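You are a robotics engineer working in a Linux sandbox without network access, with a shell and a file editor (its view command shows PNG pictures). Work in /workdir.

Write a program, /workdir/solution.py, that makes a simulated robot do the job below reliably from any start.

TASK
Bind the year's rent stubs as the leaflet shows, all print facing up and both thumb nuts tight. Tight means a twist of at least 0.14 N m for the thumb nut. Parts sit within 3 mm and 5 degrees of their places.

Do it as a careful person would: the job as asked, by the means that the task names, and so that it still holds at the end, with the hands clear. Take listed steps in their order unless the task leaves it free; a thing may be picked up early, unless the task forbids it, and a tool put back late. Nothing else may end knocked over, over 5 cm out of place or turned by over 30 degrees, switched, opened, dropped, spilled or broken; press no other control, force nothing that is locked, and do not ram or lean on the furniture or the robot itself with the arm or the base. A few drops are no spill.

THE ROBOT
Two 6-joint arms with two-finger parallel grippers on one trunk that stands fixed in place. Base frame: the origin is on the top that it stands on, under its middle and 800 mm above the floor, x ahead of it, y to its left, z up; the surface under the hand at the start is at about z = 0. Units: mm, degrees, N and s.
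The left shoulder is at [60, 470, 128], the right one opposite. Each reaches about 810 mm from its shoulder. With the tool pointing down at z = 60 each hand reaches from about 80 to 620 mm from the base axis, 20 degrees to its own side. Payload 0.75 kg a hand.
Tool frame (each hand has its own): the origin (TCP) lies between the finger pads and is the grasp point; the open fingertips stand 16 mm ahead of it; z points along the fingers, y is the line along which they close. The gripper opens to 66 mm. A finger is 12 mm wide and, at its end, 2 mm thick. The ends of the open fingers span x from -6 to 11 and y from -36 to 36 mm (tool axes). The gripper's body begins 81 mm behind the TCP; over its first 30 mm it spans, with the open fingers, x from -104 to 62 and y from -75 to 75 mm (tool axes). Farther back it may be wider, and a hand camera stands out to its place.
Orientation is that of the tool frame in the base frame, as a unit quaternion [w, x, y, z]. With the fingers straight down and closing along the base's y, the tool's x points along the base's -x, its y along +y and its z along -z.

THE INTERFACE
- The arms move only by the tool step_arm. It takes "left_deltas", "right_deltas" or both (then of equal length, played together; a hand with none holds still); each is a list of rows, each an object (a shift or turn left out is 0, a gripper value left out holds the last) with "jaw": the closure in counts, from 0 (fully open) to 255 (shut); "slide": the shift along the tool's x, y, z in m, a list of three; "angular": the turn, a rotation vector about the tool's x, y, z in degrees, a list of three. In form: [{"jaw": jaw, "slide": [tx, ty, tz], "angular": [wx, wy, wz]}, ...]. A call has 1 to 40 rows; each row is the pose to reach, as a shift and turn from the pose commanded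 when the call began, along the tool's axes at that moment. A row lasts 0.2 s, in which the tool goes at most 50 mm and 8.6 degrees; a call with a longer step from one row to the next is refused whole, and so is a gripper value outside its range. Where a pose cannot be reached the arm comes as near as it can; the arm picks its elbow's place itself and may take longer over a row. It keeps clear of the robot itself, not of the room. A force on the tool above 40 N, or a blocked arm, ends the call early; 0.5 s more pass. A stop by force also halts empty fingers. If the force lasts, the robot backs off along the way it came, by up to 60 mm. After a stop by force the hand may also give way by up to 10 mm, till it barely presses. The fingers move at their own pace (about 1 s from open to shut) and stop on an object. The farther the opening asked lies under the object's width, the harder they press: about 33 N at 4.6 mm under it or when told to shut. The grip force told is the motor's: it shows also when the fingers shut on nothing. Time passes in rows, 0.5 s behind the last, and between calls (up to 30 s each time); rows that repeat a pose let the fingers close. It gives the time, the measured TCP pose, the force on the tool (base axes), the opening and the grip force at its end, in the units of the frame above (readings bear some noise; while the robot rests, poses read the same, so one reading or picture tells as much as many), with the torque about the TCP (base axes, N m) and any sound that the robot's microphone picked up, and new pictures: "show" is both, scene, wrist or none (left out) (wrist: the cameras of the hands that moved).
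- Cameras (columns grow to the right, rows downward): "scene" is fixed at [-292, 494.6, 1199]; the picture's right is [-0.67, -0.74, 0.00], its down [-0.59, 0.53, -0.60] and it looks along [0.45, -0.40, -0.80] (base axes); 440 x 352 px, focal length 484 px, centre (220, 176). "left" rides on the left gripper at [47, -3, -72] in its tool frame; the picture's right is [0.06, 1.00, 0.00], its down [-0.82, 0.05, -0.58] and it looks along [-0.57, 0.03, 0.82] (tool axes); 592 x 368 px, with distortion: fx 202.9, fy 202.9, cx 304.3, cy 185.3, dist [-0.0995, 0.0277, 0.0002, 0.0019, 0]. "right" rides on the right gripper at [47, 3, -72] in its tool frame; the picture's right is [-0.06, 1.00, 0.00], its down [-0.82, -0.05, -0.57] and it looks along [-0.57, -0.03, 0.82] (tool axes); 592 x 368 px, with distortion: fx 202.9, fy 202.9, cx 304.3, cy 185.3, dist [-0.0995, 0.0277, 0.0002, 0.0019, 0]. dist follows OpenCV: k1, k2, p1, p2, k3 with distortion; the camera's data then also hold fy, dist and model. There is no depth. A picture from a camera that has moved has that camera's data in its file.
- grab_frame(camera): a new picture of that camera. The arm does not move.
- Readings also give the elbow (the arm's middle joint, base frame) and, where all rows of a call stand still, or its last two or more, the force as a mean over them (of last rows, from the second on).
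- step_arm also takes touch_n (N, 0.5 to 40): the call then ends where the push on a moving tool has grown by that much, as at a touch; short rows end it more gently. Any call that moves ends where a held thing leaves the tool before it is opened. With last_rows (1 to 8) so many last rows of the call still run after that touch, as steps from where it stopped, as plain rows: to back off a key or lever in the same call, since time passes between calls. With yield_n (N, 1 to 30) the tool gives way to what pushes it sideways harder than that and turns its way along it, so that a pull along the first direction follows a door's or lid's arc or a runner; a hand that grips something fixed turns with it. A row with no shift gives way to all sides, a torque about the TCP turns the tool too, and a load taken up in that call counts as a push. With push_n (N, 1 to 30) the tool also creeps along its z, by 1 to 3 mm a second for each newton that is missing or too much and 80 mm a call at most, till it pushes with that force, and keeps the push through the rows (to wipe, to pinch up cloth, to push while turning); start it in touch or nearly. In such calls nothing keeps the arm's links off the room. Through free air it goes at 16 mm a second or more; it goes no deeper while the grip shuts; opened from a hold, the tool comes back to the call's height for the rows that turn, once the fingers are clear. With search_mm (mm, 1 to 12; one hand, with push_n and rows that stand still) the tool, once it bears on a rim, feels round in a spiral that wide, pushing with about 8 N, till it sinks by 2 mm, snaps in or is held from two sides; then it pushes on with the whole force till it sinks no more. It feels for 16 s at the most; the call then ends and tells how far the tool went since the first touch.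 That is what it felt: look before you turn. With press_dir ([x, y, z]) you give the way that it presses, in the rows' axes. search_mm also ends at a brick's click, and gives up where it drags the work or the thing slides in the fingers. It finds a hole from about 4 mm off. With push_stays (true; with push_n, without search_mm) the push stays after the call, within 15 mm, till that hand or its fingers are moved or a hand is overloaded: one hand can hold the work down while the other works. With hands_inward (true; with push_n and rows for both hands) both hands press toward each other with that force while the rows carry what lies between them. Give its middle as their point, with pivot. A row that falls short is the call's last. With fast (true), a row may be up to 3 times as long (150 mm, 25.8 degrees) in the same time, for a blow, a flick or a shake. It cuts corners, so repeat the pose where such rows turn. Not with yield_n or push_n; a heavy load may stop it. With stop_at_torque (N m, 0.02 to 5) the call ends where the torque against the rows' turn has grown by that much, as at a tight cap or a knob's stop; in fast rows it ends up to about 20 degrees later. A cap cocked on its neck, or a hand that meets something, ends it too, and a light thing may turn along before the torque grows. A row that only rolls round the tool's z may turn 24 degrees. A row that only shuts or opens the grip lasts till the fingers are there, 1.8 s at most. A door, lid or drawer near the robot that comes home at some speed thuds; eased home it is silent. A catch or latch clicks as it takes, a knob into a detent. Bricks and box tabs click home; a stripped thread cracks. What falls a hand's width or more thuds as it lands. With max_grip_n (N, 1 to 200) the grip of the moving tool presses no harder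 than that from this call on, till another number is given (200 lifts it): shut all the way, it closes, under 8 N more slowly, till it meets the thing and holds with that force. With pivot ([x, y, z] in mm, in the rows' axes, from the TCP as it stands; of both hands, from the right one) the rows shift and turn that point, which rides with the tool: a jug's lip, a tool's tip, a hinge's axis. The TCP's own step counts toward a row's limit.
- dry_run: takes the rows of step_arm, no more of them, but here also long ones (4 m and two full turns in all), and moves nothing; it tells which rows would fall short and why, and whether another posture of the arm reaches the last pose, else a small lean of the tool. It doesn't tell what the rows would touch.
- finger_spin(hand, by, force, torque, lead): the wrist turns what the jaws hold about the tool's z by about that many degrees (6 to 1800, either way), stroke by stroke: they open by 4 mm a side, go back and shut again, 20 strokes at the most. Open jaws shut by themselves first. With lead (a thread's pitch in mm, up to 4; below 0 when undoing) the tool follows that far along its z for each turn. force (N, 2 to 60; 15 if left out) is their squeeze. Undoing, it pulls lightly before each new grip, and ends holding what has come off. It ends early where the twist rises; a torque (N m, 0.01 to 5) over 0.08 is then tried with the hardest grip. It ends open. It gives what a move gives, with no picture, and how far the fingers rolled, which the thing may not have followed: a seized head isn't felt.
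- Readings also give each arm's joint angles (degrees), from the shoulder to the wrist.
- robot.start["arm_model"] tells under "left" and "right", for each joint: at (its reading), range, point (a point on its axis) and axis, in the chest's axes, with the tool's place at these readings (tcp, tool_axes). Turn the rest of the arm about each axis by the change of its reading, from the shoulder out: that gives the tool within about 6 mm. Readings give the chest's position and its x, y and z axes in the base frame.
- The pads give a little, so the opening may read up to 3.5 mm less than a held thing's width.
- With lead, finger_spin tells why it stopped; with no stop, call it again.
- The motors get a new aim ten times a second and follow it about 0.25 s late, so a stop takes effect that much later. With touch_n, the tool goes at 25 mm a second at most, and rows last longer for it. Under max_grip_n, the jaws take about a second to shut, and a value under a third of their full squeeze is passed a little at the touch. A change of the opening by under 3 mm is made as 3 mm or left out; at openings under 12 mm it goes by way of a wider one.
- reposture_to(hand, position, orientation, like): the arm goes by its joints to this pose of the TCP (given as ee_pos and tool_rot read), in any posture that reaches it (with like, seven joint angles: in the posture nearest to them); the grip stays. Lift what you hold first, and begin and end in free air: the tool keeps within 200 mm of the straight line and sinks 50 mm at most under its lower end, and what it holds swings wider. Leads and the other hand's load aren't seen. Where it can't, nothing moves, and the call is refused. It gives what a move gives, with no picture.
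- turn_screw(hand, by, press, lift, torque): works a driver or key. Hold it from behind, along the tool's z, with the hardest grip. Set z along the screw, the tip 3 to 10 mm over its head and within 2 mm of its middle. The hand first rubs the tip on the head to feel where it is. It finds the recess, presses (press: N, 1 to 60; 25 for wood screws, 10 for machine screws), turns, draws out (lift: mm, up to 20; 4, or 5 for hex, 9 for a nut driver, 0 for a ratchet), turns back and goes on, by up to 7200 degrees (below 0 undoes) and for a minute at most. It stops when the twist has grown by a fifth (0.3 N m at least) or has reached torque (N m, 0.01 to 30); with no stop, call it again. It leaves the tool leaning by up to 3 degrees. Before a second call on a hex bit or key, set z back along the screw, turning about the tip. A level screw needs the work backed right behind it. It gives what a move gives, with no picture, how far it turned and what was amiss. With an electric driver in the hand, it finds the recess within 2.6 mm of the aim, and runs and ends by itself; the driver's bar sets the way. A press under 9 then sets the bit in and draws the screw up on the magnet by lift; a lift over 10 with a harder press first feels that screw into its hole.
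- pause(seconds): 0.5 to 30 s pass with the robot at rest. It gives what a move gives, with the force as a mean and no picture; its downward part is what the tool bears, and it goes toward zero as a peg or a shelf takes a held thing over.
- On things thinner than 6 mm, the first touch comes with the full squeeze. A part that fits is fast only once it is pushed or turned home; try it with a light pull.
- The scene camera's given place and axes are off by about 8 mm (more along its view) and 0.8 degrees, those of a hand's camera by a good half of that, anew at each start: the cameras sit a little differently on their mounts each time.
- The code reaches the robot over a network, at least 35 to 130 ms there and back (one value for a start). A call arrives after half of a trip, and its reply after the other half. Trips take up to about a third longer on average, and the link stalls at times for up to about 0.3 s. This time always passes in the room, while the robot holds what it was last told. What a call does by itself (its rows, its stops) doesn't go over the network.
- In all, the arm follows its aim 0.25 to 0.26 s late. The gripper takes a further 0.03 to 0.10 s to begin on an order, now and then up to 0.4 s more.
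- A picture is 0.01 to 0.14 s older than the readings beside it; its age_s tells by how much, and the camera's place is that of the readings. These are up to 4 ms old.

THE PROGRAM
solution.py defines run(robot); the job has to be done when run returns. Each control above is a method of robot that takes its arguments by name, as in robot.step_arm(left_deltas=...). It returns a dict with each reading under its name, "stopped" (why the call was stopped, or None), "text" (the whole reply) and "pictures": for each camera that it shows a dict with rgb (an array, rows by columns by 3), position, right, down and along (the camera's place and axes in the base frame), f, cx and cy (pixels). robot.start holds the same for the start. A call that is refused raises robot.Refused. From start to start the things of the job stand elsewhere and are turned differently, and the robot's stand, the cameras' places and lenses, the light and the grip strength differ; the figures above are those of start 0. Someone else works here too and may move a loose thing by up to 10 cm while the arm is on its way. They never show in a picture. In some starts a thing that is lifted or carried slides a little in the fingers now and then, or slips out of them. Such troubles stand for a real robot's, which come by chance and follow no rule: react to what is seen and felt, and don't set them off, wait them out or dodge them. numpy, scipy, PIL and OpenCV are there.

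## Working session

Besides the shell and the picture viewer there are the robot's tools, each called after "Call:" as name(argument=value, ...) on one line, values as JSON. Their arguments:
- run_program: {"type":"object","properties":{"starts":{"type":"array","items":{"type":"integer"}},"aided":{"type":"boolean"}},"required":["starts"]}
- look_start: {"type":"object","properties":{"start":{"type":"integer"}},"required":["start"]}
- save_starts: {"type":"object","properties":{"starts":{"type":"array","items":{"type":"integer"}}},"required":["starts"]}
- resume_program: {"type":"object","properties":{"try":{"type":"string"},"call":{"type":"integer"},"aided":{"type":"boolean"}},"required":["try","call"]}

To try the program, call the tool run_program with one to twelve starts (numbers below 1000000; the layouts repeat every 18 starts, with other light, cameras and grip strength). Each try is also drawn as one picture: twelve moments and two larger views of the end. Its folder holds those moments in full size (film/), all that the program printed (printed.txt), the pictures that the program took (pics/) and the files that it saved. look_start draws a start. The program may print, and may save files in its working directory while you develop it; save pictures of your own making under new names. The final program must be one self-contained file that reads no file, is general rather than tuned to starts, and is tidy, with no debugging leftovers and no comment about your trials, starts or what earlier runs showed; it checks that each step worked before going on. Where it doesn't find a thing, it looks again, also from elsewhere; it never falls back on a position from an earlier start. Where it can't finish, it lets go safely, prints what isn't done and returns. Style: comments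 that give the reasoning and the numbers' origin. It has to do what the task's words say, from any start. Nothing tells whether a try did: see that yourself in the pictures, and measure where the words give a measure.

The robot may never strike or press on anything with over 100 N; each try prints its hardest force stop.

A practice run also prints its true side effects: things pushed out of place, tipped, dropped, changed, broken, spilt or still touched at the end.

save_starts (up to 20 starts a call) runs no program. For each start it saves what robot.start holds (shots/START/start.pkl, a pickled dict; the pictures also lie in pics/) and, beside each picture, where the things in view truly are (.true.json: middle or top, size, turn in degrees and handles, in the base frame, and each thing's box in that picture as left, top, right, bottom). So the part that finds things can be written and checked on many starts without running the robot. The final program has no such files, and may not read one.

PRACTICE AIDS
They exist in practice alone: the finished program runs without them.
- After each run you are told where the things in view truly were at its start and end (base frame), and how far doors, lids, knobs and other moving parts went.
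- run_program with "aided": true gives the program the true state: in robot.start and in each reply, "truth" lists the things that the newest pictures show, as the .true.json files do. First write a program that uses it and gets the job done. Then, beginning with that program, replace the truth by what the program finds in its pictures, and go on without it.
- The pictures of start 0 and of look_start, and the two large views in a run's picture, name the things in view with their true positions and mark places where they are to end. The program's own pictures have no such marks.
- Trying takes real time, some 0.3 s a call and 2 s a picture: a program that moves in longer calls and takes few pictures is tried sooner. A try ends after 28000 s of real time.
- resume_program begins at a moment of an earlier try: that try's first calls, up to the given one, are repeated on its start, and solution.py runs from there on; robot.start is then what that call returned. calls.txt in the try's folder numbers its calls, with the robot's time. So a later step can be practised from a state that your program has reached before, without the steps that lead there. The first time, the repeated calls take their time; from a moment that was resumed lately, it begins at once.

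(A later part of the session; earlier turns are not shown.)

```bash
cd /workdir && ls && cat mk.sh && wc -l src/*.py dev/*.py
```

```text
__pycache__
dev
mk.sh
pics
runs
shots
solution.py
src
start0
#!/bin/bash
# builds dev/sol.py (clean) and solution.py (with dev/dbg.py unless "final")
cd /workdir; cat src/[a-z]_*.py > dev/sol.py
if [ "$1" = final ]; then cp dev/sol.py solution.py; else cat dev/sol.py dev/dbg.py $1 > solution.py; fi
python -m py_compile solution.py
    75 src/a_head.py
   128 src/b_things.py
   241 src/c_arm.py
   233 src/d_vision.py
   599 src/e_job.py
    48 dev/ba.py
    11 dev/crop.py
    97 dev/dbg.py
    18 dev/e1.py
    18 dev/e2.py
    29 dev/e3.py
    27 dev/e4.py
    27 dev/e5.py
    30 dev/e6.py
    13 dev/e7.py
    11 dev/ed.py
    13 dev/fitall.py
    16 dev/holes.py
    30 dev/kinfit.py
    31 dev/lag.py
    16 dev/lay.py
    73 dev/lib0.py
    15 dev/mont.py
    20 dev/play.py
    18 dev/plot.py
     8 dev/res.py
     2 dev/resume.py
    60 dev/rp.py
  1276 dev/sol.py
    15 dev/sum.py
    21 dev/t.py
   121 dev/vis0.py
    20 dev/x1.py
  3360 total
```

```bash
cd /workdir && cat src/a_head.py src/b_things.py src/c_arm.py
```

```text
"""Binds the year's rent stubs."""

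from contextlib import suppress
from dataclasses import dataclass, replace

import cv2
import numpy as np
from numpy.linalg import inv, norm
from scipy.optimize import least_squares
from scipy.spatial.transform import Rotation


class Stuck(Exception):
    """A step has failed for good; the message says which."""


class Dropped(Exception):
    """What a hand was carrying has left its fingers."""


# ---------------------------------------------------------------- geometry
# Poses are 4 x 4 matrices. Lengths are in mm and angles in degrees.

def pose(shift=(0, 0, 0), turn=(0, 0, 0)):
    result = np.eye(4)
    result[:3, :3] = cv2.Rodrigues(np.radians(np.array(turn, float)))[0]
    result[:3, 3] = shift
    return result


def turn_of(frame):
    """The rotation vector of a pose."""
    return Rotation.from_matrix(frame[:3, :3]).as_rotvec(degrees=True)


def gap(start, end):
    """Shift and turn from one pose to another, in the base's axes."""
    return np.r_[end[:3, 3] - start[:3, 3], turn_of(end[:3, :3] @ start[:3, :3].T)]


def nudged(frame, shift=(0, 0, 0), turn=(0, 0, 0)):
    """A pose shifted, and turned about its own origin, in the base's axes."""
    result = pose(turn=turn) @ frame
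    result[:3, 3] = frame[:3, 3] + shift
    return result


def level(x, y, z, yaw):
    return pose((x, y, z), (0, 0, yaw))


def yaw_of(frame):
    return np.degrees(np.arctan2(frame[1, 0], frame[0, 0]))


def wrapped(angle):
    return (angle + 180) % 360 - 180


def carry(frame, points):
    return np.asarray(points, float) @ frame[:3, :3].T + frame[:3, 3]


def unit(vectors):
    return vectors / (norm(vectors, axis=-1, keepdims=True) + 1e-12)


def box(frame, low, high):
    """A box as a solid: rows [n, d] such that n.p + d <= 0 holds inside."""
    return np.c_[np.r_[np.eye(3), -np.eye(3)], np.r_[np.negative(high), low]] @ inv(frame)


DOWN = pose(turn=(0, 180, 0))   # the tool pointing down, seen from a level frame
HALF_TURN = pose(turn=(0, 0, 180))


# -------------------------------------------------------------- the things
# Sizes were measured in the hand cameras' pictures. A thing's frame lies in the
# middle of its top face, x along it, y toward its holes.

WOOD, GREY, PINK, MAROON, YELLOW, BRASS, GREEN, BLUE = range(8)

BOARD_TOP = 8.0
POST_X, POST_Y = 40.0, 15.0     # posts and holes lie at (+-POST_X, POST_Y)
POST_LENGTH = 69.0              # above the back
NUT_SLIDE, PITCH = 7.4, 0.8     # a nut slides so far down its post, then the M5 thread takes it
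TIPS = np.array([(x, POST_Y, POST_LENGTH) for x in (-POST_X, POST_X)])


@dataclass(eq=False)
class Thing:
    name: str
    colour: int
    size: tuple                 # length, width, thickness
    top: float                  # height of its top face where it is laid out
    side: int                   # laid out left (1) or right (-1) of the binder
    labels: tuple = ()          # white or grey fields: x from, x to, y from, y to
    tab: tuple = None           # index tab, likewise
    seat: tuple = (0, 0)        # where its middle belongs, over the back
    pose: np.ndarray = None     # where it was last seen

    @property
    def outline(self):
        length, width, _ = self.size
        return -length / 2, length / 2, -width / 2, width / 2

    @property
    def round(self):
        return self.size[0] == self.size[1]

    @property
    def hues(self):
        """Its colour, and the one that it passes for in odd light."""
        return next((pair for pair in ((PINK, MAROON), (YELLOW, BRASS)) if self.colour in pair), (self.colour,))

    @property
    def yaws(self):
        """The turns worth telling apart in a first search."""
        half = 0 if self.round else 180 if self.labels or self.tab else 90
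        return -90 + np.arange(-half, half + 1, 6)

    @property
    def holes(self):
        """Their lower ends."""
        holes = (TIPS - (*self.seat, 0)) * (1, 1, 0) - (0, 0, self.size[2])
        return holes[abs(holes[:, 0]) < self.size[0] / 2]

    def corners(self):
        x0, x1, y0, y1 = self.outline
        return np.array([(x, y, 0) for x in (x0, x1) for y in (y0, y1)])

    def solid(self, frame, margin):
        length, width, thickness = self.size
        return box(frame, np.array([-length / 2, -width / 2, -thickness]) - margin,
                   np.array([length / 2, width / 2, 0]) + margin)

    def colours_at(self, x, y):
        """Its look from above, with a rim of wood; -1 where anything may show."""
        def outside(rect):
            return np.max([rect[0] - x, x - rect[1], rect[2] - y, y - rect[3]], axis=0)
        away = np.hypot(x, y) - self.size[0] / 2 if self.round else outside(self.outline)
        if self.tab:
            away = np.minimum(away, outside(self.tab))
        # Seen at a slant, the side faces cover the ground next to the outline.
        skirt = self.size[2] / 2
        colours = np.where((away > skirt) & (away < skirt + 8), WOOD, -1)
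        colours[away <= 0] = self.colour
        for label in self.labels:
            colours[outside(label) <= 0] = GREY
        return colours

    def edges(self, eye):
        """Points where its colour ends as seen from eye, and the outward normals."""
        if self.round:
            angles = np.radians(np.arange(0, 360, 5))
            normals = np.c_[np.cos(angles), np.sin(angles), 0 * angles]
            normals = normals[normals @ eye < self.size[0]]     # a nut's side mirrors other colours
            return normals * self.size[0] / 2, normals
        points, normals = border(self.outline)
        if self.tab:
            clear = (normals[:, 0] < 1) | (points[:, 1] < self.tab[2] - 2) | (points[:, 1] > self.tab[3] + 2)
            tab_points, tab_normals = border(self.tab)
            free = tab_normals[:, 0] > -1
            points, normals = np.r_[points[clear], tab_points[free]], np.r_[normals[clear], tab_normals[free]]
        # A side that faces the eye has the same colour and ends at its lower edge.
        points[((eye - points) * normals).sum(1) > 0, 2] = -self.size[2]
        for label in self.labels:
            label_points, label_normals = border(label)
            points, normals = np.r_[points, label_points], np.r_[normals, -label_normals]
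        return points, normals


class LeafletFoot(Thing):
    """The leaflet's white lower margin, with the riser's wood before it and beside it."""

    def colours_at(self, x, y):
        colours = np.where((y > -20) & (y < 8) & (abs(x) < self.size[0] / 2 + 16), WOOD, -1)
        colours[(y >= 0) & (y < 8) & (abs(x) < self.size[0] / 2)] = GREY
        return colours


def border(rect):
    """Points round a rectangle, clear of its blurred corners, and their outward normals."""
    x0, x1, y0, y1 = rect
    xs, ys = (np.linspace(a + 2.5, b - 2.5, int((b - a) / 3)) for a, b in ((x0, x1), (y0, y1)))
    rows = [(x, y, 0, 0, n, 0) for y, n in ((y0, -1), (y1, 1)) for x in xs]
    rows += [(x, y, 0, n, 0, 0) for x, n in ((x0, -1), (x1, 1)) for y in ys]
    return np.hsplit(np.array(rows, float), 2)


def leaflet_order():
    """What goes over the posts, from the bottom up, as the leaflet shows it."""
    parts = []
    for i, (name, colour) in enumerate((("pink", PINK), ("yellow", YELLOW), ("green", GREEN), ("blue", BLUE))):
        parts.append(Thing(name + " stub block", colour, (120, 52, 11), 19.0, 1, labels=((-54, 54, -23, 7),)))
        parts.append(Thing(name + " divider", colour, (120, 52, 1.6), 16.6, -1,
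                           tab=(60, 69, 13 * i - 26, 13 * i - 13)))
    parts.append(Thing("cover", MAROON, (120, 52, 3), 18.0, -1, labels=((-39, 39, -21.5, 3),)))
    parts.append(Thing("clamp bar", GREY, (112, 14, 4), 19.0, 1, seat=(0, POST_Y)))
    for name, x in (("right", POST_X), ("left", -POST_X)):
        parts.append(Thing(name + " thumb nut", BRASS, (20.6, 20.6, 14), 22.0, 1, seat=(x, POST_Y)))
    return parts


# ----------------------------------------------------------------- the arms

JOINTS = [0, 1, 3, 4, 5, 6]     # the third of the seven readings is no joint
OPENING = 66.0
FINGERTIP = 16.0                # from the TCP along the tool
TRAVEL_HEIGHT = 120.0           # of the TCP: what it holds clears the posts by over 20 mm

# How the true arm differs from its readings, and how much to expect of each: joint
# offsets, sag per unit of lever, shift of its foot, shift and turn of its camera.
OFFSETS, SAG, FOOT, LENS_SHIFT, LENS_TURN = np.split(np.arange(19), [6, 10, 13, 16])
FAULT_SPREAD = np.r_[1.5, 1.5, 1.5, 3, 3, 4, [0.1] * 4, [6] * 3, [5] * 3, [0.5] * 3]

# Friction keeps a joint still till its aim is PLAY degrees from it (measured by stepping each
# joint to and fro). Gravity shifts that band by BIAS, and by DROOP per unit of lever.
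PLAY = np.array([0.26, 0.62, 0.45, 0.08, 0.1, 0.32])
BIAS = np.array([0, 0.25, -0.55, 0, -0.1, 0])
DROOP = np.array([0, 0.16, 0, 0, 0, 0])
LEAD = np.array([BIAS - PLAY, BIAS + PLAY])         # aim less reading, going down and going up


class Arm:
    """One arm, steered by the true pose of its tool rather than by its readings."""

    def __init__(self, robot, name, pair):
        self.robot, self.name, self.pair = robot, name, pair
        self.side = 1 if name == "left" else -1
        start, model = robot.start, robot.start["arm_model"][name]
        chest = pose(start["chest position"])
        chest[:3, :3] = Rotation.from_matrix(np.transpose(start["chest axes"])).as_matrix()
        self.rest = np.array(model["at"])[JOINTS]
        self.limits = np.array(model["range"])[JOINTS]
        self.pivots = carry(chest, model["point"])[JOINTS]
        self.axes = unit(np.array(model["axis"])[JOINTS]) @ chest[:3, :3].T
        self.rest_tool = chest @ pose(model["tcp"], turn_of(np.transpose(model["tool_axes"])))
        self.clockwise = np.sign(self.axes[5] @ self.rest_tool[:3, 2])      # the last joint's sense
        shot = start["pictures"][name]
        lens_axes = np.transpose([shot["right"], shot["down"], shot["along"]])
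        self.lens = inv(self.rest_tool) @ pose(shot["position"], turn_of(lens_axes))
        self.faults = np.zeros(len(FAULT_SPREAD))
        self.lead = LEAD.copy()
        self.idle = []                      # twists read while the wrist rolled clockwise without load
        self.balance = None                 # its camera's white balance
        self.lack = self.sense = None       # of each joint in the last move
        self.held = self.grip = None        # a thing and its pose in the tool
        self.read(start)
        self.aim, self.aim_known = self.aim_for(self.q, 0), False

    def read(self, reply):
        """Joint angles come rounded to 0.1 degree, a millimetre at the tool; the pose refines them."""
        q = np.array(reply[self.name + "_joint angles"])[JOINTS]
        w, x, y, z = reply[self.name + "_tool_rot"]
        told = pose(reply[self.name + "_ee_pos"], Rotation.from_quat([x, y, z, w]).as_rotvec(degrees=True))
        tool, jacobian = self.chain(q)
        self.q = q + np.linalg.solve(jacobian.T @ jacobian + np.eye(6), jacobian.T @ gap(tool, told))
        self.width = reply[self.name + "_width"]
        self.push, self.twist = reply[self.name + "_force"][2], -told[:3, 2] @ reply[self.name + "_ft_torque"]

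    def chain(self, q):
        """The tool of a faultless arm, and its shift and turn per degree of each joint."""
        frame, axes, pivots = np.eye(4), [], []
        for axis, pivot, angle in zip(self.axes, self.pivots, q - self.rest):
            axes.append(frame[:3, :3] @ axis)
            pivots.append(carry(frame, pivot))
            joint = pose(turn=axis * angle)
            joint[:3, 3] = pivot - joint[:3, :3] @ pivot
            frame = frame @ joint
        tool = frame @ self.rest_tool
        return tool, np.c_[np.radians(np.cross(axes, tool[:3, 3] - pivots)), axes].T

    def true_chain(self, q):
        bent = q + self.faults[OFFSETS]
        bent[1:5] += self.faults[SAG] * self.chain(q)[1][2, 1:5]
        tool, jacobian = self.chain(bent)
        return nudged(tool, self.faults[FOOT]), jacobian

    @property
    def tool(self):
        return self.true_chain(self.q)[0]

    @property
    def wrist(self):
        """How far the tool is rolled clockwise from the middle of its range."""
        return self.clockwise * self.q[5]

    @property
    def mount(self):
        return nudged(self.lens, self.faults[LENS_SHIFT], self.faults[LENS_TURN])

    def joints_for(self, target, q):
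        """The readings, near q, at which the tool truly is at target."""
        for _ in range(25):
            tool, jacobian = self.true_chain(q)
            step = np.linalg.solve(jacobian.T @ jacobian + 1e-4 * np.eye(6), jacobian.T @ gap(tool, target))
            q = q + step / max(1, abs(step).max() / 20)
            if abs(step).max() < 0.02:
                break
        return q

    def room(self, target):
        """How many degrees the joints have to spare at target; below 0 if it is out of reach."""
        q = wrapped(self.joints_for(target, self.rest))
        if norm(gap(self.true_chain(q)[0], target)) > 0.5 or q[2] < 25:    # the elbow is straight at 11
            return -1
        return min((q - self.limits[:, 0]).min(), (self.limits[:, 1] - q).min())

    def call(self, control, **arguments):
        reply = getattr(self.robot, control)(**arguments)
        self.read(reply)
        return reply

    def step(self, rows, **options):
        """False if the call was cut short; both arms then hold the poses that they have."""
        reply = self.call("step_arm", **{self.name + "_deltas": rows}, **options)
        cut_short = reply["stopped"] or "out of reach" in reply["text"]
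        if cut_short:
            for arm in self.pair:
                arm.read(reply)
                arm.aim, arm.aim_known = arm.aim_for(arm.q, 0), False
        if self.held and not self.has(self.held):
            raise Dropped
        return not cut_short

    def has(self, thing):
        """Whether the fingers are as far apart as the thing is wide; the pads give by up to 3.5 mm."""
        return -4 < self.width - thing.size[1] < 2.5

    def path(self, targets, pace):
        """Joint angles along straight lines through the targets, about pace mm apart."""
        path, start = [self.q], self.tool
        targets = [a for a, b in zip(targets, targets[1:]) if norm(gap(a, b)) > 1] + [targets[-1]]
        for target in targets:
            # Roll and tilt are blended apart, so that the roll goes the way the wrist allows.
            change = inv(start) @ target
            roll = np.degrees(np.arctan2(change[1, 0] - change[0, 1], change[0, 0] + change[1, 1]))
            tilt = turn_of(change @ pose(turn=(0, 0, -roll)))
            shift = target[:3, 3] - start[:3, 3]
            unrolled = self.joints_for(nudged(start @ pose(turn=tilt), shift), path[-1])[5]
            roll = self.clockwise * (wrapped(unrolled + self.clockwise * roll) - unrolled)
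            count = int(max(norm(shift), 4.5 * np.hypot(norm(tilt), roll)) / pace) + 1
            shares = np.arange(1, count + 1) / count
            if count > 1 and target is targets[-1]:     # ease in, or the joints overshoot
                shares = np.r_[shares[:-1], 1 - 0.4 / count, 1 - 0.1 / count, 1]
            for share in shares:
                frame = start @ pose(turn=share * tilt) @ pose(turn=(0, 0, share * roll))
                path.append(self.joints_for(nudged(frame, share * shift), path[-1]))
            start = target

    def aim_for(self, q, sense):
        return q + self.lead.mean(0) + sense * np.ptp(self.lead, axis=0) / 2 + DROOP * self.chain(q)[1][2]

    def reset_aim(self):
        """Rows count from the pose last commanded. At the start and after a stop it has to be set anew."""
        self.aim, self.aim_known = self.aim_for(self.q, 0), True
        tool = self.chain(self.aim)[0]
        self.call("reposture_to", hand=self.name, position=list(tool[:3, 3]), like=list(np.insert(self.aim, 2, 0)),
                  orientation=list(np.roll(Rotation.from_matrix(tool[:3, :3]).as_quat(), 1)))

    def move(self, *targets, pace=30, opening=None):
        """Goes through the targets, aiming each joint ahead by its play."""
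        path, aims = self.path(targets, pace), []
        sense, turned_at = np.zeros(6), path[0]
        for q in path[1:]:
            # A joint that need not move is aimed at the middle of its play, where it keeps still.
            moved = abs(q - turned_at) > 0.03
            sense, turned_at = np.where(moved, np.sign(q - turned_at), sense), np.where(moved, q, turned_at)
            aim = self.aim_for(q, sense)
            last = aims[-1] if aims else self.aim
            stride = gap(self.chain(last)[0], self.chain(aim)[0])
            pieces = int(max(norm(stride[:3]) / 48, norm(stride[3:]) / 8.3)) + 1    # a row's limits
            aims += list(np.linspace(last, aim, pieces + 1)[1:])
        for first in range(0, len(aims), 40):
            origin, batch = inv(self.chain(self.aim)[0]), aims[first:first + 40]
            rows, self.aim = [row(origin @ self.chain(aim)[0]) for aim in batch], batch[-1]
            if opening is not None:
                rows[0]["jaw"] = jaw_for(opening)
            if not self.step(rows):
                return False
        self.lack, self.sense = path[-1] - self.q, sense
        return True

    def roll(self, q, wrist):
        """Goes to the joint angles q, a few mm away at most, and rolls the tool there by the last joint.

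        The other joints creep to their aims meanwhile, so these are put in the middle of their play.
        """
        origin = inv(self.chain(self.aim)[0])
        self.aim = np.r_[self.aim_for(q, 0)[:5], self.aim[5]]
        first, angle = origin @ self.chain(self.aim)[0], wrist - self.clockwise * self.aim[5]
        self.aim[5] = self.clockwise * wrist
        turns = np.linspace(0, angle, int(abs(angle) / 23) + 2)     # a row that only rolls may turn by 24
        return self.step([row(first @ pose(turn=(0, 0, turn))) for turn in turns])

    def learn(self, rate):
        """What a joint lacks after a move in free air teaches its play; at the wrist it is mostly noise."""
        if not self.aim_known:
            return
        sides = np.array([np.where(self.sense < 0, 1, 0.4), np.where(self.sense > 0, 1, 0.4)])
        self.lead += rate * sides * self.lack * (0.8, 1, 0.6, 0.3, 0.3, 0.4)
        self.lead = self.lead.clip(LEAD - PLAY - 0.2, LEAD + PLAY + 0.2)

    def settle(self, target, across, height, tries=4):
        """Corrects the tool in free air till it is within so many mm of target."""
        for _ in range(tries):
            error = gap(self.tool, target)
            if norm(error[:2]) + 0.5 * abs(error[5]) < across and abs(error[2]) < height or not self.move(target):
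                break
            self.learn(0.6)

    def rise(self, height):
        """The pose straight above the tool, at that height at least."""
        return nudged(self.tool, (0, 0, max(0, height - self.tool[2, 3])))

    def travel(self, target, opening=None):
        """Goes up, across and down."""
        if not self.aim_known:
            self.move(self.rise(TRAVEL_HEIGHT))
            self.reset_aim()
        over = nudged(target, (0, 0, max(0, TRAVEL_HEIGHT - target[2, 3])))
        if self.move(self.rise(TRAVEL_HEIGHT), over, target, opening=opening):
            self.learn(0.25)

    def shut(self, force):
        self.step([{"jaw": 255}] * 2, max_grip_n=force)

    def open(self, opening=OPENING):
        self.held = None
        self.step([{"jaw": jaw_for(opening)}])

    def look(self):
        return View(self, self.robot.grab_frame(camera=self.name)["pictures"][self.name])


def row(change):
    return {"slide": list(change[:3, 3] / 1000), "angular": list(turn_of(change))}


def jaw_for(opening):
    return int(round(255 * (1 - min(opening, OPENING) / OPENING)))
```

```bash
cd /workdir && cat src/d_vision.py
```

```text
# ------------------------------------------------------------------- seeing

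def classify(rgb, light):
    """The colour name of each pixel. Ratios of the channels don't change in shadow.

    Typical (log R/G, log B/G): wood (0.19, -0.27), paper and steel (0.02, -0.04), pink (0.42, 0.07),
    maroon (0.55, 0.04), yellow (0.09, -0.7), brass (0.28, -1.15), green (-0.31, -0.33), blue
    (-0.25, 0.22). The limits lie between them. Maroon is also less than half as bright as pink.
    """
    red, green, blue = np.moveaxis(np.log(rgb + np.float32(2)), -1, 0)
    a, b = red - green, blue - green
    colours = np.full(a.shape, WOOD, np.int8)
    colours[(a - b < 0.21) & (abs(a) < 0.15) & (b < 0.15)] = GREY
    reddish = (a + 0.9 * b > 0.25) & (a > 0.2)
    colours[reddish] = PINK
    colours[reddish & (green - np.log(light) < 3 * (a - 0.49) - 0.55)] = MAROON
    yellowish = (b + 1.3 * a < -0.25) & (b < -0.35) & (a > -0.1)
    colours[yellowish] = YELLOW
    colours[yellowish & (a - 0.2 * b > 0.37)] = BRASS
    colours[(a < -0.12) & (b < -0.12)] = GREEN
    colours[(a < -0.1) & (b > 0.1)] = BLUE
    return colours


NEAR, WIDE = (7, 4, 2), (14, 7, 4, 2)       # pixels within which a fit seeks edges, round by round


def square(cell, half):
    return np.meshgrid(*[cell * np.arange(-half, half + 1)] * 2)


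class View:
    """A hand camera's picture with the place that it was taken from."""

    def __init__(self, arm, shot):
        self.arm, self.q, self.width = arm, arm.q, arm.width
        self.focal = np.array([shot["f"], shot["fy"]])
        self.centre = np.array([shot["cx"], shot["cy"]])
        self.distortion = shot["dist"]
        # The upper third of the picture is free of the fingers and mostly shows wood. In a camera's
        # first picture, from high above the desk, that tells its colour cast.
        wood = shot["rgb"][:len(shot["rgb"]) // 3:4, ::4].reshape(-1, 3) + 2.0
        if arm.balance is None:
            arm.balance = np.exp((0.19, 0, -0.27)) / np.median(wood / wood[:, 1:2], axis=0)
        self.rgb = np.ascontiguousarray((shot["rgb"] * arm.balance).round().clip(0, 255), np.uint8)
        self.light = np.percentile(wood[:, 1], 60)
        self.place()

    def place(self):
        self.tool = self.arm.true_chain(self.q)[0]
        self.camera = self.tool @ self.arm.mount
        # Each finger is a wedge; these five planes enclose its outline in the pictures.
        wedge = np.array([(0, -1, 0, 0), (0, 1, 0.7, -16), (1, 0.2, 0.36, -16), (-1, 0, 0.15, -7),
                          (0, 0, 1, -FINGERTIP - 2)])
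        self.solids = [wedge * (1, s, 1, 1) @ inv(self.tool @ pose((0, s * self.width / 2, 0))) for s in (1, -1)]

    def pixels(self, points):
        ray = carry(inv(self.camera), points)
        depth = np.maximum(ray[..., 2], 1)
        x, y = np.clip(ray[..., 0] / depth, -3, 3), np.clip(ray[..., 1] / depth, -3, 3)
        k1, k2, p1, p2, _ = self.distortion
        r2 = x * x + y * y
        gain = 1 + k1 * r2 + k2 * r2 * r2 + 2 * p1 * y + 2 * p2 * x
        return np.stack([x * gain + p2 * r2, y * gain + p1 * r2], -1) * self.focal + self.centre

    def sees(self, points):
        """Which points lie in the picture with none of the known solids in the way."""
        pixels, eye = self.pixels(points), self.camera[:3, 3]
        seen = ((pixels > 3) & (pixels < np.array(self.rgb.shape[1::-1]) - 4)).all(-1)
        for solid in self.solids:
            slope = (points - eye) @ solid[:, :3].T + 1e-9
            cut = -(solid[:, :3] @ eye + solid[:, 3]) / slope
            seen &= np.where(slope < 0, cut, 0).max(-1).clip(0) >= np.where(slope > 0, cut, 1).min(-1).clip(None, 1)
        return seen

    def sample(self, pixels):
        grid = pixels.reshape(len(pixels), -1, 2).astype(np.float32)
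        values = cv2.remap(self.rgb, grid, None, cv2.INTER_LINEAR, borderMode=cv2.BORDER_REPLICATE)
        return values.reshape(pixels.shape[:-1] + (3,)).astype(np.float32)

    def search(self, thing, around, reach, yaws):
        """The level pose, at the height of around, whose look matches best, and the match (up to 1)."""
        cell = 2.0
        half = int((norm(thing.size[:2]) / 2 + 18) / cell)
        x, y = square(cell, half + int(reach / cell))
        ground = np.stack([x, y, 0 * x], -1) + around
        colours = classify(cv2.GaussianBlur(self.sample(self.pixels(ground)), (3, 3), 0.6), self.light)
        seen = self.sees(ground)
        names = sorted({WOOD, thing.colour} | ({GREY} if thing.labels else set()))
        if thing.labels:    # or a block of another colour would match by its label and outline alone
            colours[~np.isin(colours, names)] = WOOD
        signs = np.stack([np.where(colours == name, 1, -1) * seen for name in names], -1).astype(np.float32)
        x, y = square(cell, half)
        best = (None, -1)
        for yaw in yaws:
            cos, sin = np.cos(np.radians(yaw)), np.sin(np.radians(yaw))
            look = thing.colours_at(cos * x + sin * y, cos * y - sin * x)
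            shares = np.stack([(look == name) / (look == name).sum() for name in names], -1)
            # Each colour counts for where it belongs and against where another does.
            weights = (len(names) * shares - shares.sum(-1, keepdims=True)) / (2 * len(names) * (len(names) - 1))
            _, match, _, at = cv2.minMaxLoc(cv2.matchTemplate(signs, weights.astype(np.float32), cv2.TM_CCORR))
            if match > best[1]:
                best = (level(*ground[at[1] + half, at[0] + half], yaw), match)
        return best

    def trace(self, thing, frame, reach):
        """Seeks the thing's edges within reach pixels of where frame puts them.

        Gives the points of the thing that should show, where each was found (NaN if not) and the
        edge's normal in the picture.
        """
        points, normals = thing.edges(carry(inv(frame), self.camera[:3, 3]))
        seen = self.sees(carry(frame, points))
        points, normals = points[seen], normals[seen]
        if not len(points):
            return points, points[:, :2], points[:, :2]
        at = self.pixels(carry(frame, points))
        along = unit(self.pixels(carry(frame, points + np.cross((0, 0, 0.1), normals))) - at)
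        across = along[:, ::-1] * (-1, 1)
        steps = np.arange(-reach - 4, reach + 4.1, 0.5)
        profile = self.sample(at[:, None, None] + steps[:, None, None] * across[:, None, None]
                              + np.arange(-1.5, 2)[:, None] * along[:, None, None]).mean(2)
        inside = np.isin(classify(profile, self.light), thing.hues)
        windows = np.lib.stride_tricks.sliding_window_view(inside, 17, axis=1)
        score = windows[..., 3:8].mean(-1) - windows[..., 9:14].mean(-1) - 0.1 * abs(steps[8:-8]) / reach
        first = score.argmax(1)
        # The blur mixes the two colours in proportion to light, not to pixel values. The outer
        # colour's own direction is left out, so that a shadow on it doesn't shift the edge.
        light = (profile[np.arange(len(at))[:, None], first[:, None] + np.arange(17)] / 255) ** 2.2
        inner, outer = light[:, 1:4].mean(1), unit(light[:, -4:-1].mean(1))
        key = inner - outer * (inner * outer).sum(1, keepdims=True)
        share = (light[:, 3:-3] * key[:, None]).sum(2) / ((inner * key).sum(1, keepdims=True) + 1e-9)
        offset = steps[first + 8] + (share.clip(-0.2, 1.2).sum(1) - 5.5) / 2
        offset[score.max(1) < 0.6] = np.nan
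        return points, at + offset[:, None] * across, across

    def fit(self, thing, guess, spread, reaches=NEAR):
        """The pose near guess that puts the thing's edges on the picture's, and the share of them found.

        spread is how far guess may be off: mm along, and degrees about, the thing's own axes.
        """
        change, spread, share = np.zeros(6), np.array(spread, float), 0
        for reach in reaches:
            points, found, across = self.trace(thing, guess @ pose(change[:3], change[3:]), reach)
            good = np.isfinite(found[:, 0])
            if good.sum() < 10:
                return guess, 0

            def misses(c):
                at = self.pixels(carry(guess @ pose(c[:3], c[3:]), points[good]))
                return ((at - found[good]) * across[good]).sum(1)
            for _ in range(4):
                miss = misses(change)
                slopes = np.transpose([(misses(change + d) - miss) / 0.01 for d in 0.01 * np.eye(6)])
                weighted = slopes.T / (1 + (miss / (0.3 * reach)) ** 2)
                change = change - np.linalg.solve(weighted @ slopes + np.diag(spread ** -2),
                                                  weighted @ miss + change / spread ** 2)
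            share = (abs(misses(change)) < 1).sum() / len(points)
        return guess @ pose(change[:3], change[3:]), share

    def tip(self, around, reach):
        """Where a post's tip shows in the level plane through around, and how clearly (up to 1)."""
        cell, half, eye = 0.25, 44, self.camera[:3, 3]
        x, y = square(cell, half + int(reach / cell))
        plane = np.stack([x, y, 0 * x], -1) + around
        red, green, blue = np.moveaxis(np.log(self.sample(self.pixels(plane)) + 2), -1, 0)
        grey = (1 - np.hypot(red - green, blue - green) / 0.4).clip(0, 0.85) * self.sees(plane)
        # Seen from the eye, the thread's cross-sections cover a row of discs in that plane.
        depths = np.arange(12)[:, None, None]
        shrink = depths / (eye[2] - around[2] + depths)
        x, y = square(cell, half)
        away = (np.hypot(x - shrink * (eye - around)[0], y - shrink * (eye - around)[1])
                - (1 - shrink) * np.minimum(1.5 + depths, 2.5))
        rim = away.min(0) * np.exp(-away.min(0) ** 2 / 2) * (away.argmin(0) < len(depths) - 1)
        weights = rim.clip(None, 0) / rim.clip(None, 0).sum() - rim.clip(0) / rim.clip(0).sum()
        _, contrast, _, at = cv2.minMaxLoc(cv2.matchTemplate(grey, weights.astype(np.float32), cv2.TM_CCORR))
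        found = plane[at[1] + half, at[0] + half]
        # Where a finger cuts the post off, it would seem to end there.
        return found, contrast * self.sees(found + np.array([(3, 0, 0), (-3, 0, 0), (0, 3, 0), (0, -3, 0)])).all()

    def posts(self, frame, reach):
        """The binder's pose by its two tips; None unless both show clearly."""
        tips, contrasts = zip(*[self.tip(tip, reach) for tip in carry(frame, TIPS)])
        # The farther tip is seen at a slant that blurs where it ends, so it only gives the direction.
        near, line = norm(tips - self.camera[:3, 3], axis=1).argmin(), tips[1] - tips[0]
        found = level(*tips[near], np.degrees(np.arctan2(line[1], line[0]))) @ pose(-TIPS[near])
        return found if min(contrasts) > 0.12 and -7 < norm(line) - 2 * POST_X < 3 else None

    def patch(self, frame, rect):
        """x, y and colour of the points of a rectangle in that frame, as far as they show."""
        x, y = np.mgrid[rect[0]:rect[1]:1.5, rect[2]:rect[3]:1.5]
        points = carry(frame, np.stack([x, y, 0 * x], -1))
        seen = self.sees(points)
        return x[seen], y[seen], classify(self.sample(self.pixels(points)), self.light)[seen]

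    def likeness(self, thing, frame):
        """How much of the thing's colour, or of its labels if that is less, shows where frame puts it."""
        x, y, colours = self.patch(frame, np.add(thing.outline, (3, -3, 3, -3)))
        coloured, shows = thing.colours_at(x, y) == thing.colour, np.isin(colours, thing.hues)
        return min([hits.mean() for hits in (shows[coloured], ~shows[~coloured]) if len(hits) > 30], default=0)

    def clutter(self, thing, x, y, length, width):
        """The share of a place beside a thing that isn't bare wood."""
        _, _, colours = self.patch(thing.pose, (x - length / 2, x + length / 2, y - width / 2, y + width / 2))
        return (colours != WOOD).sum() / max(len(colours), 1)


def calibrate(arms, sightings):
    """Finds the arms' faults and the things' places that explain all sightings together.

    A sighting is a view, a thing, points of that thing and the pixels where they showed.
    """
    things = list(dict.fromkeys(thing for _, thing, _, _ in sightings))
    views = list(dict.fromkeys(view for view, _, _, _ in sightings))
    count = len(arms) * len(FAULT_SPREAD)

    def misses(values):
        for arm, faults in zip(arms, values[:count].reshape(len(arms), -1)):
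            arm.faults = faults * FAULT_SPREAD
        for thing, (x, y, yaw) in zip(things, values[count:].reshape(-1, 3)):
            thing.pose = level(x, y, thing.top, yaw)
        for view in views:
            view.place()
        errors = np.concatenate([(view.pixels(carry(thing.pose, points)) - pixels).ravel()
                                 for view, thing, points, pixels in sightings]) / 0.5
        # Beyond a pixel an error counts ever less: the thing may have been moved meanwhile.
        return np.r_[errors / (1 + errors ** 2 / 4) ** 0.3, values[:count]]

    start = np.r_[np.concatenate([arm.faults / FAULT_SPREAD for arm in arms]),
                  np.ravel([(*thing.pose[:2, 3], yaw_of(thing.pose)) for thing in things])]
    return np.median(abs(misses(least_squares(misses, start, x_scale="jac", ftol=1e-3, max_nfev=25).x))) * 0.5
```

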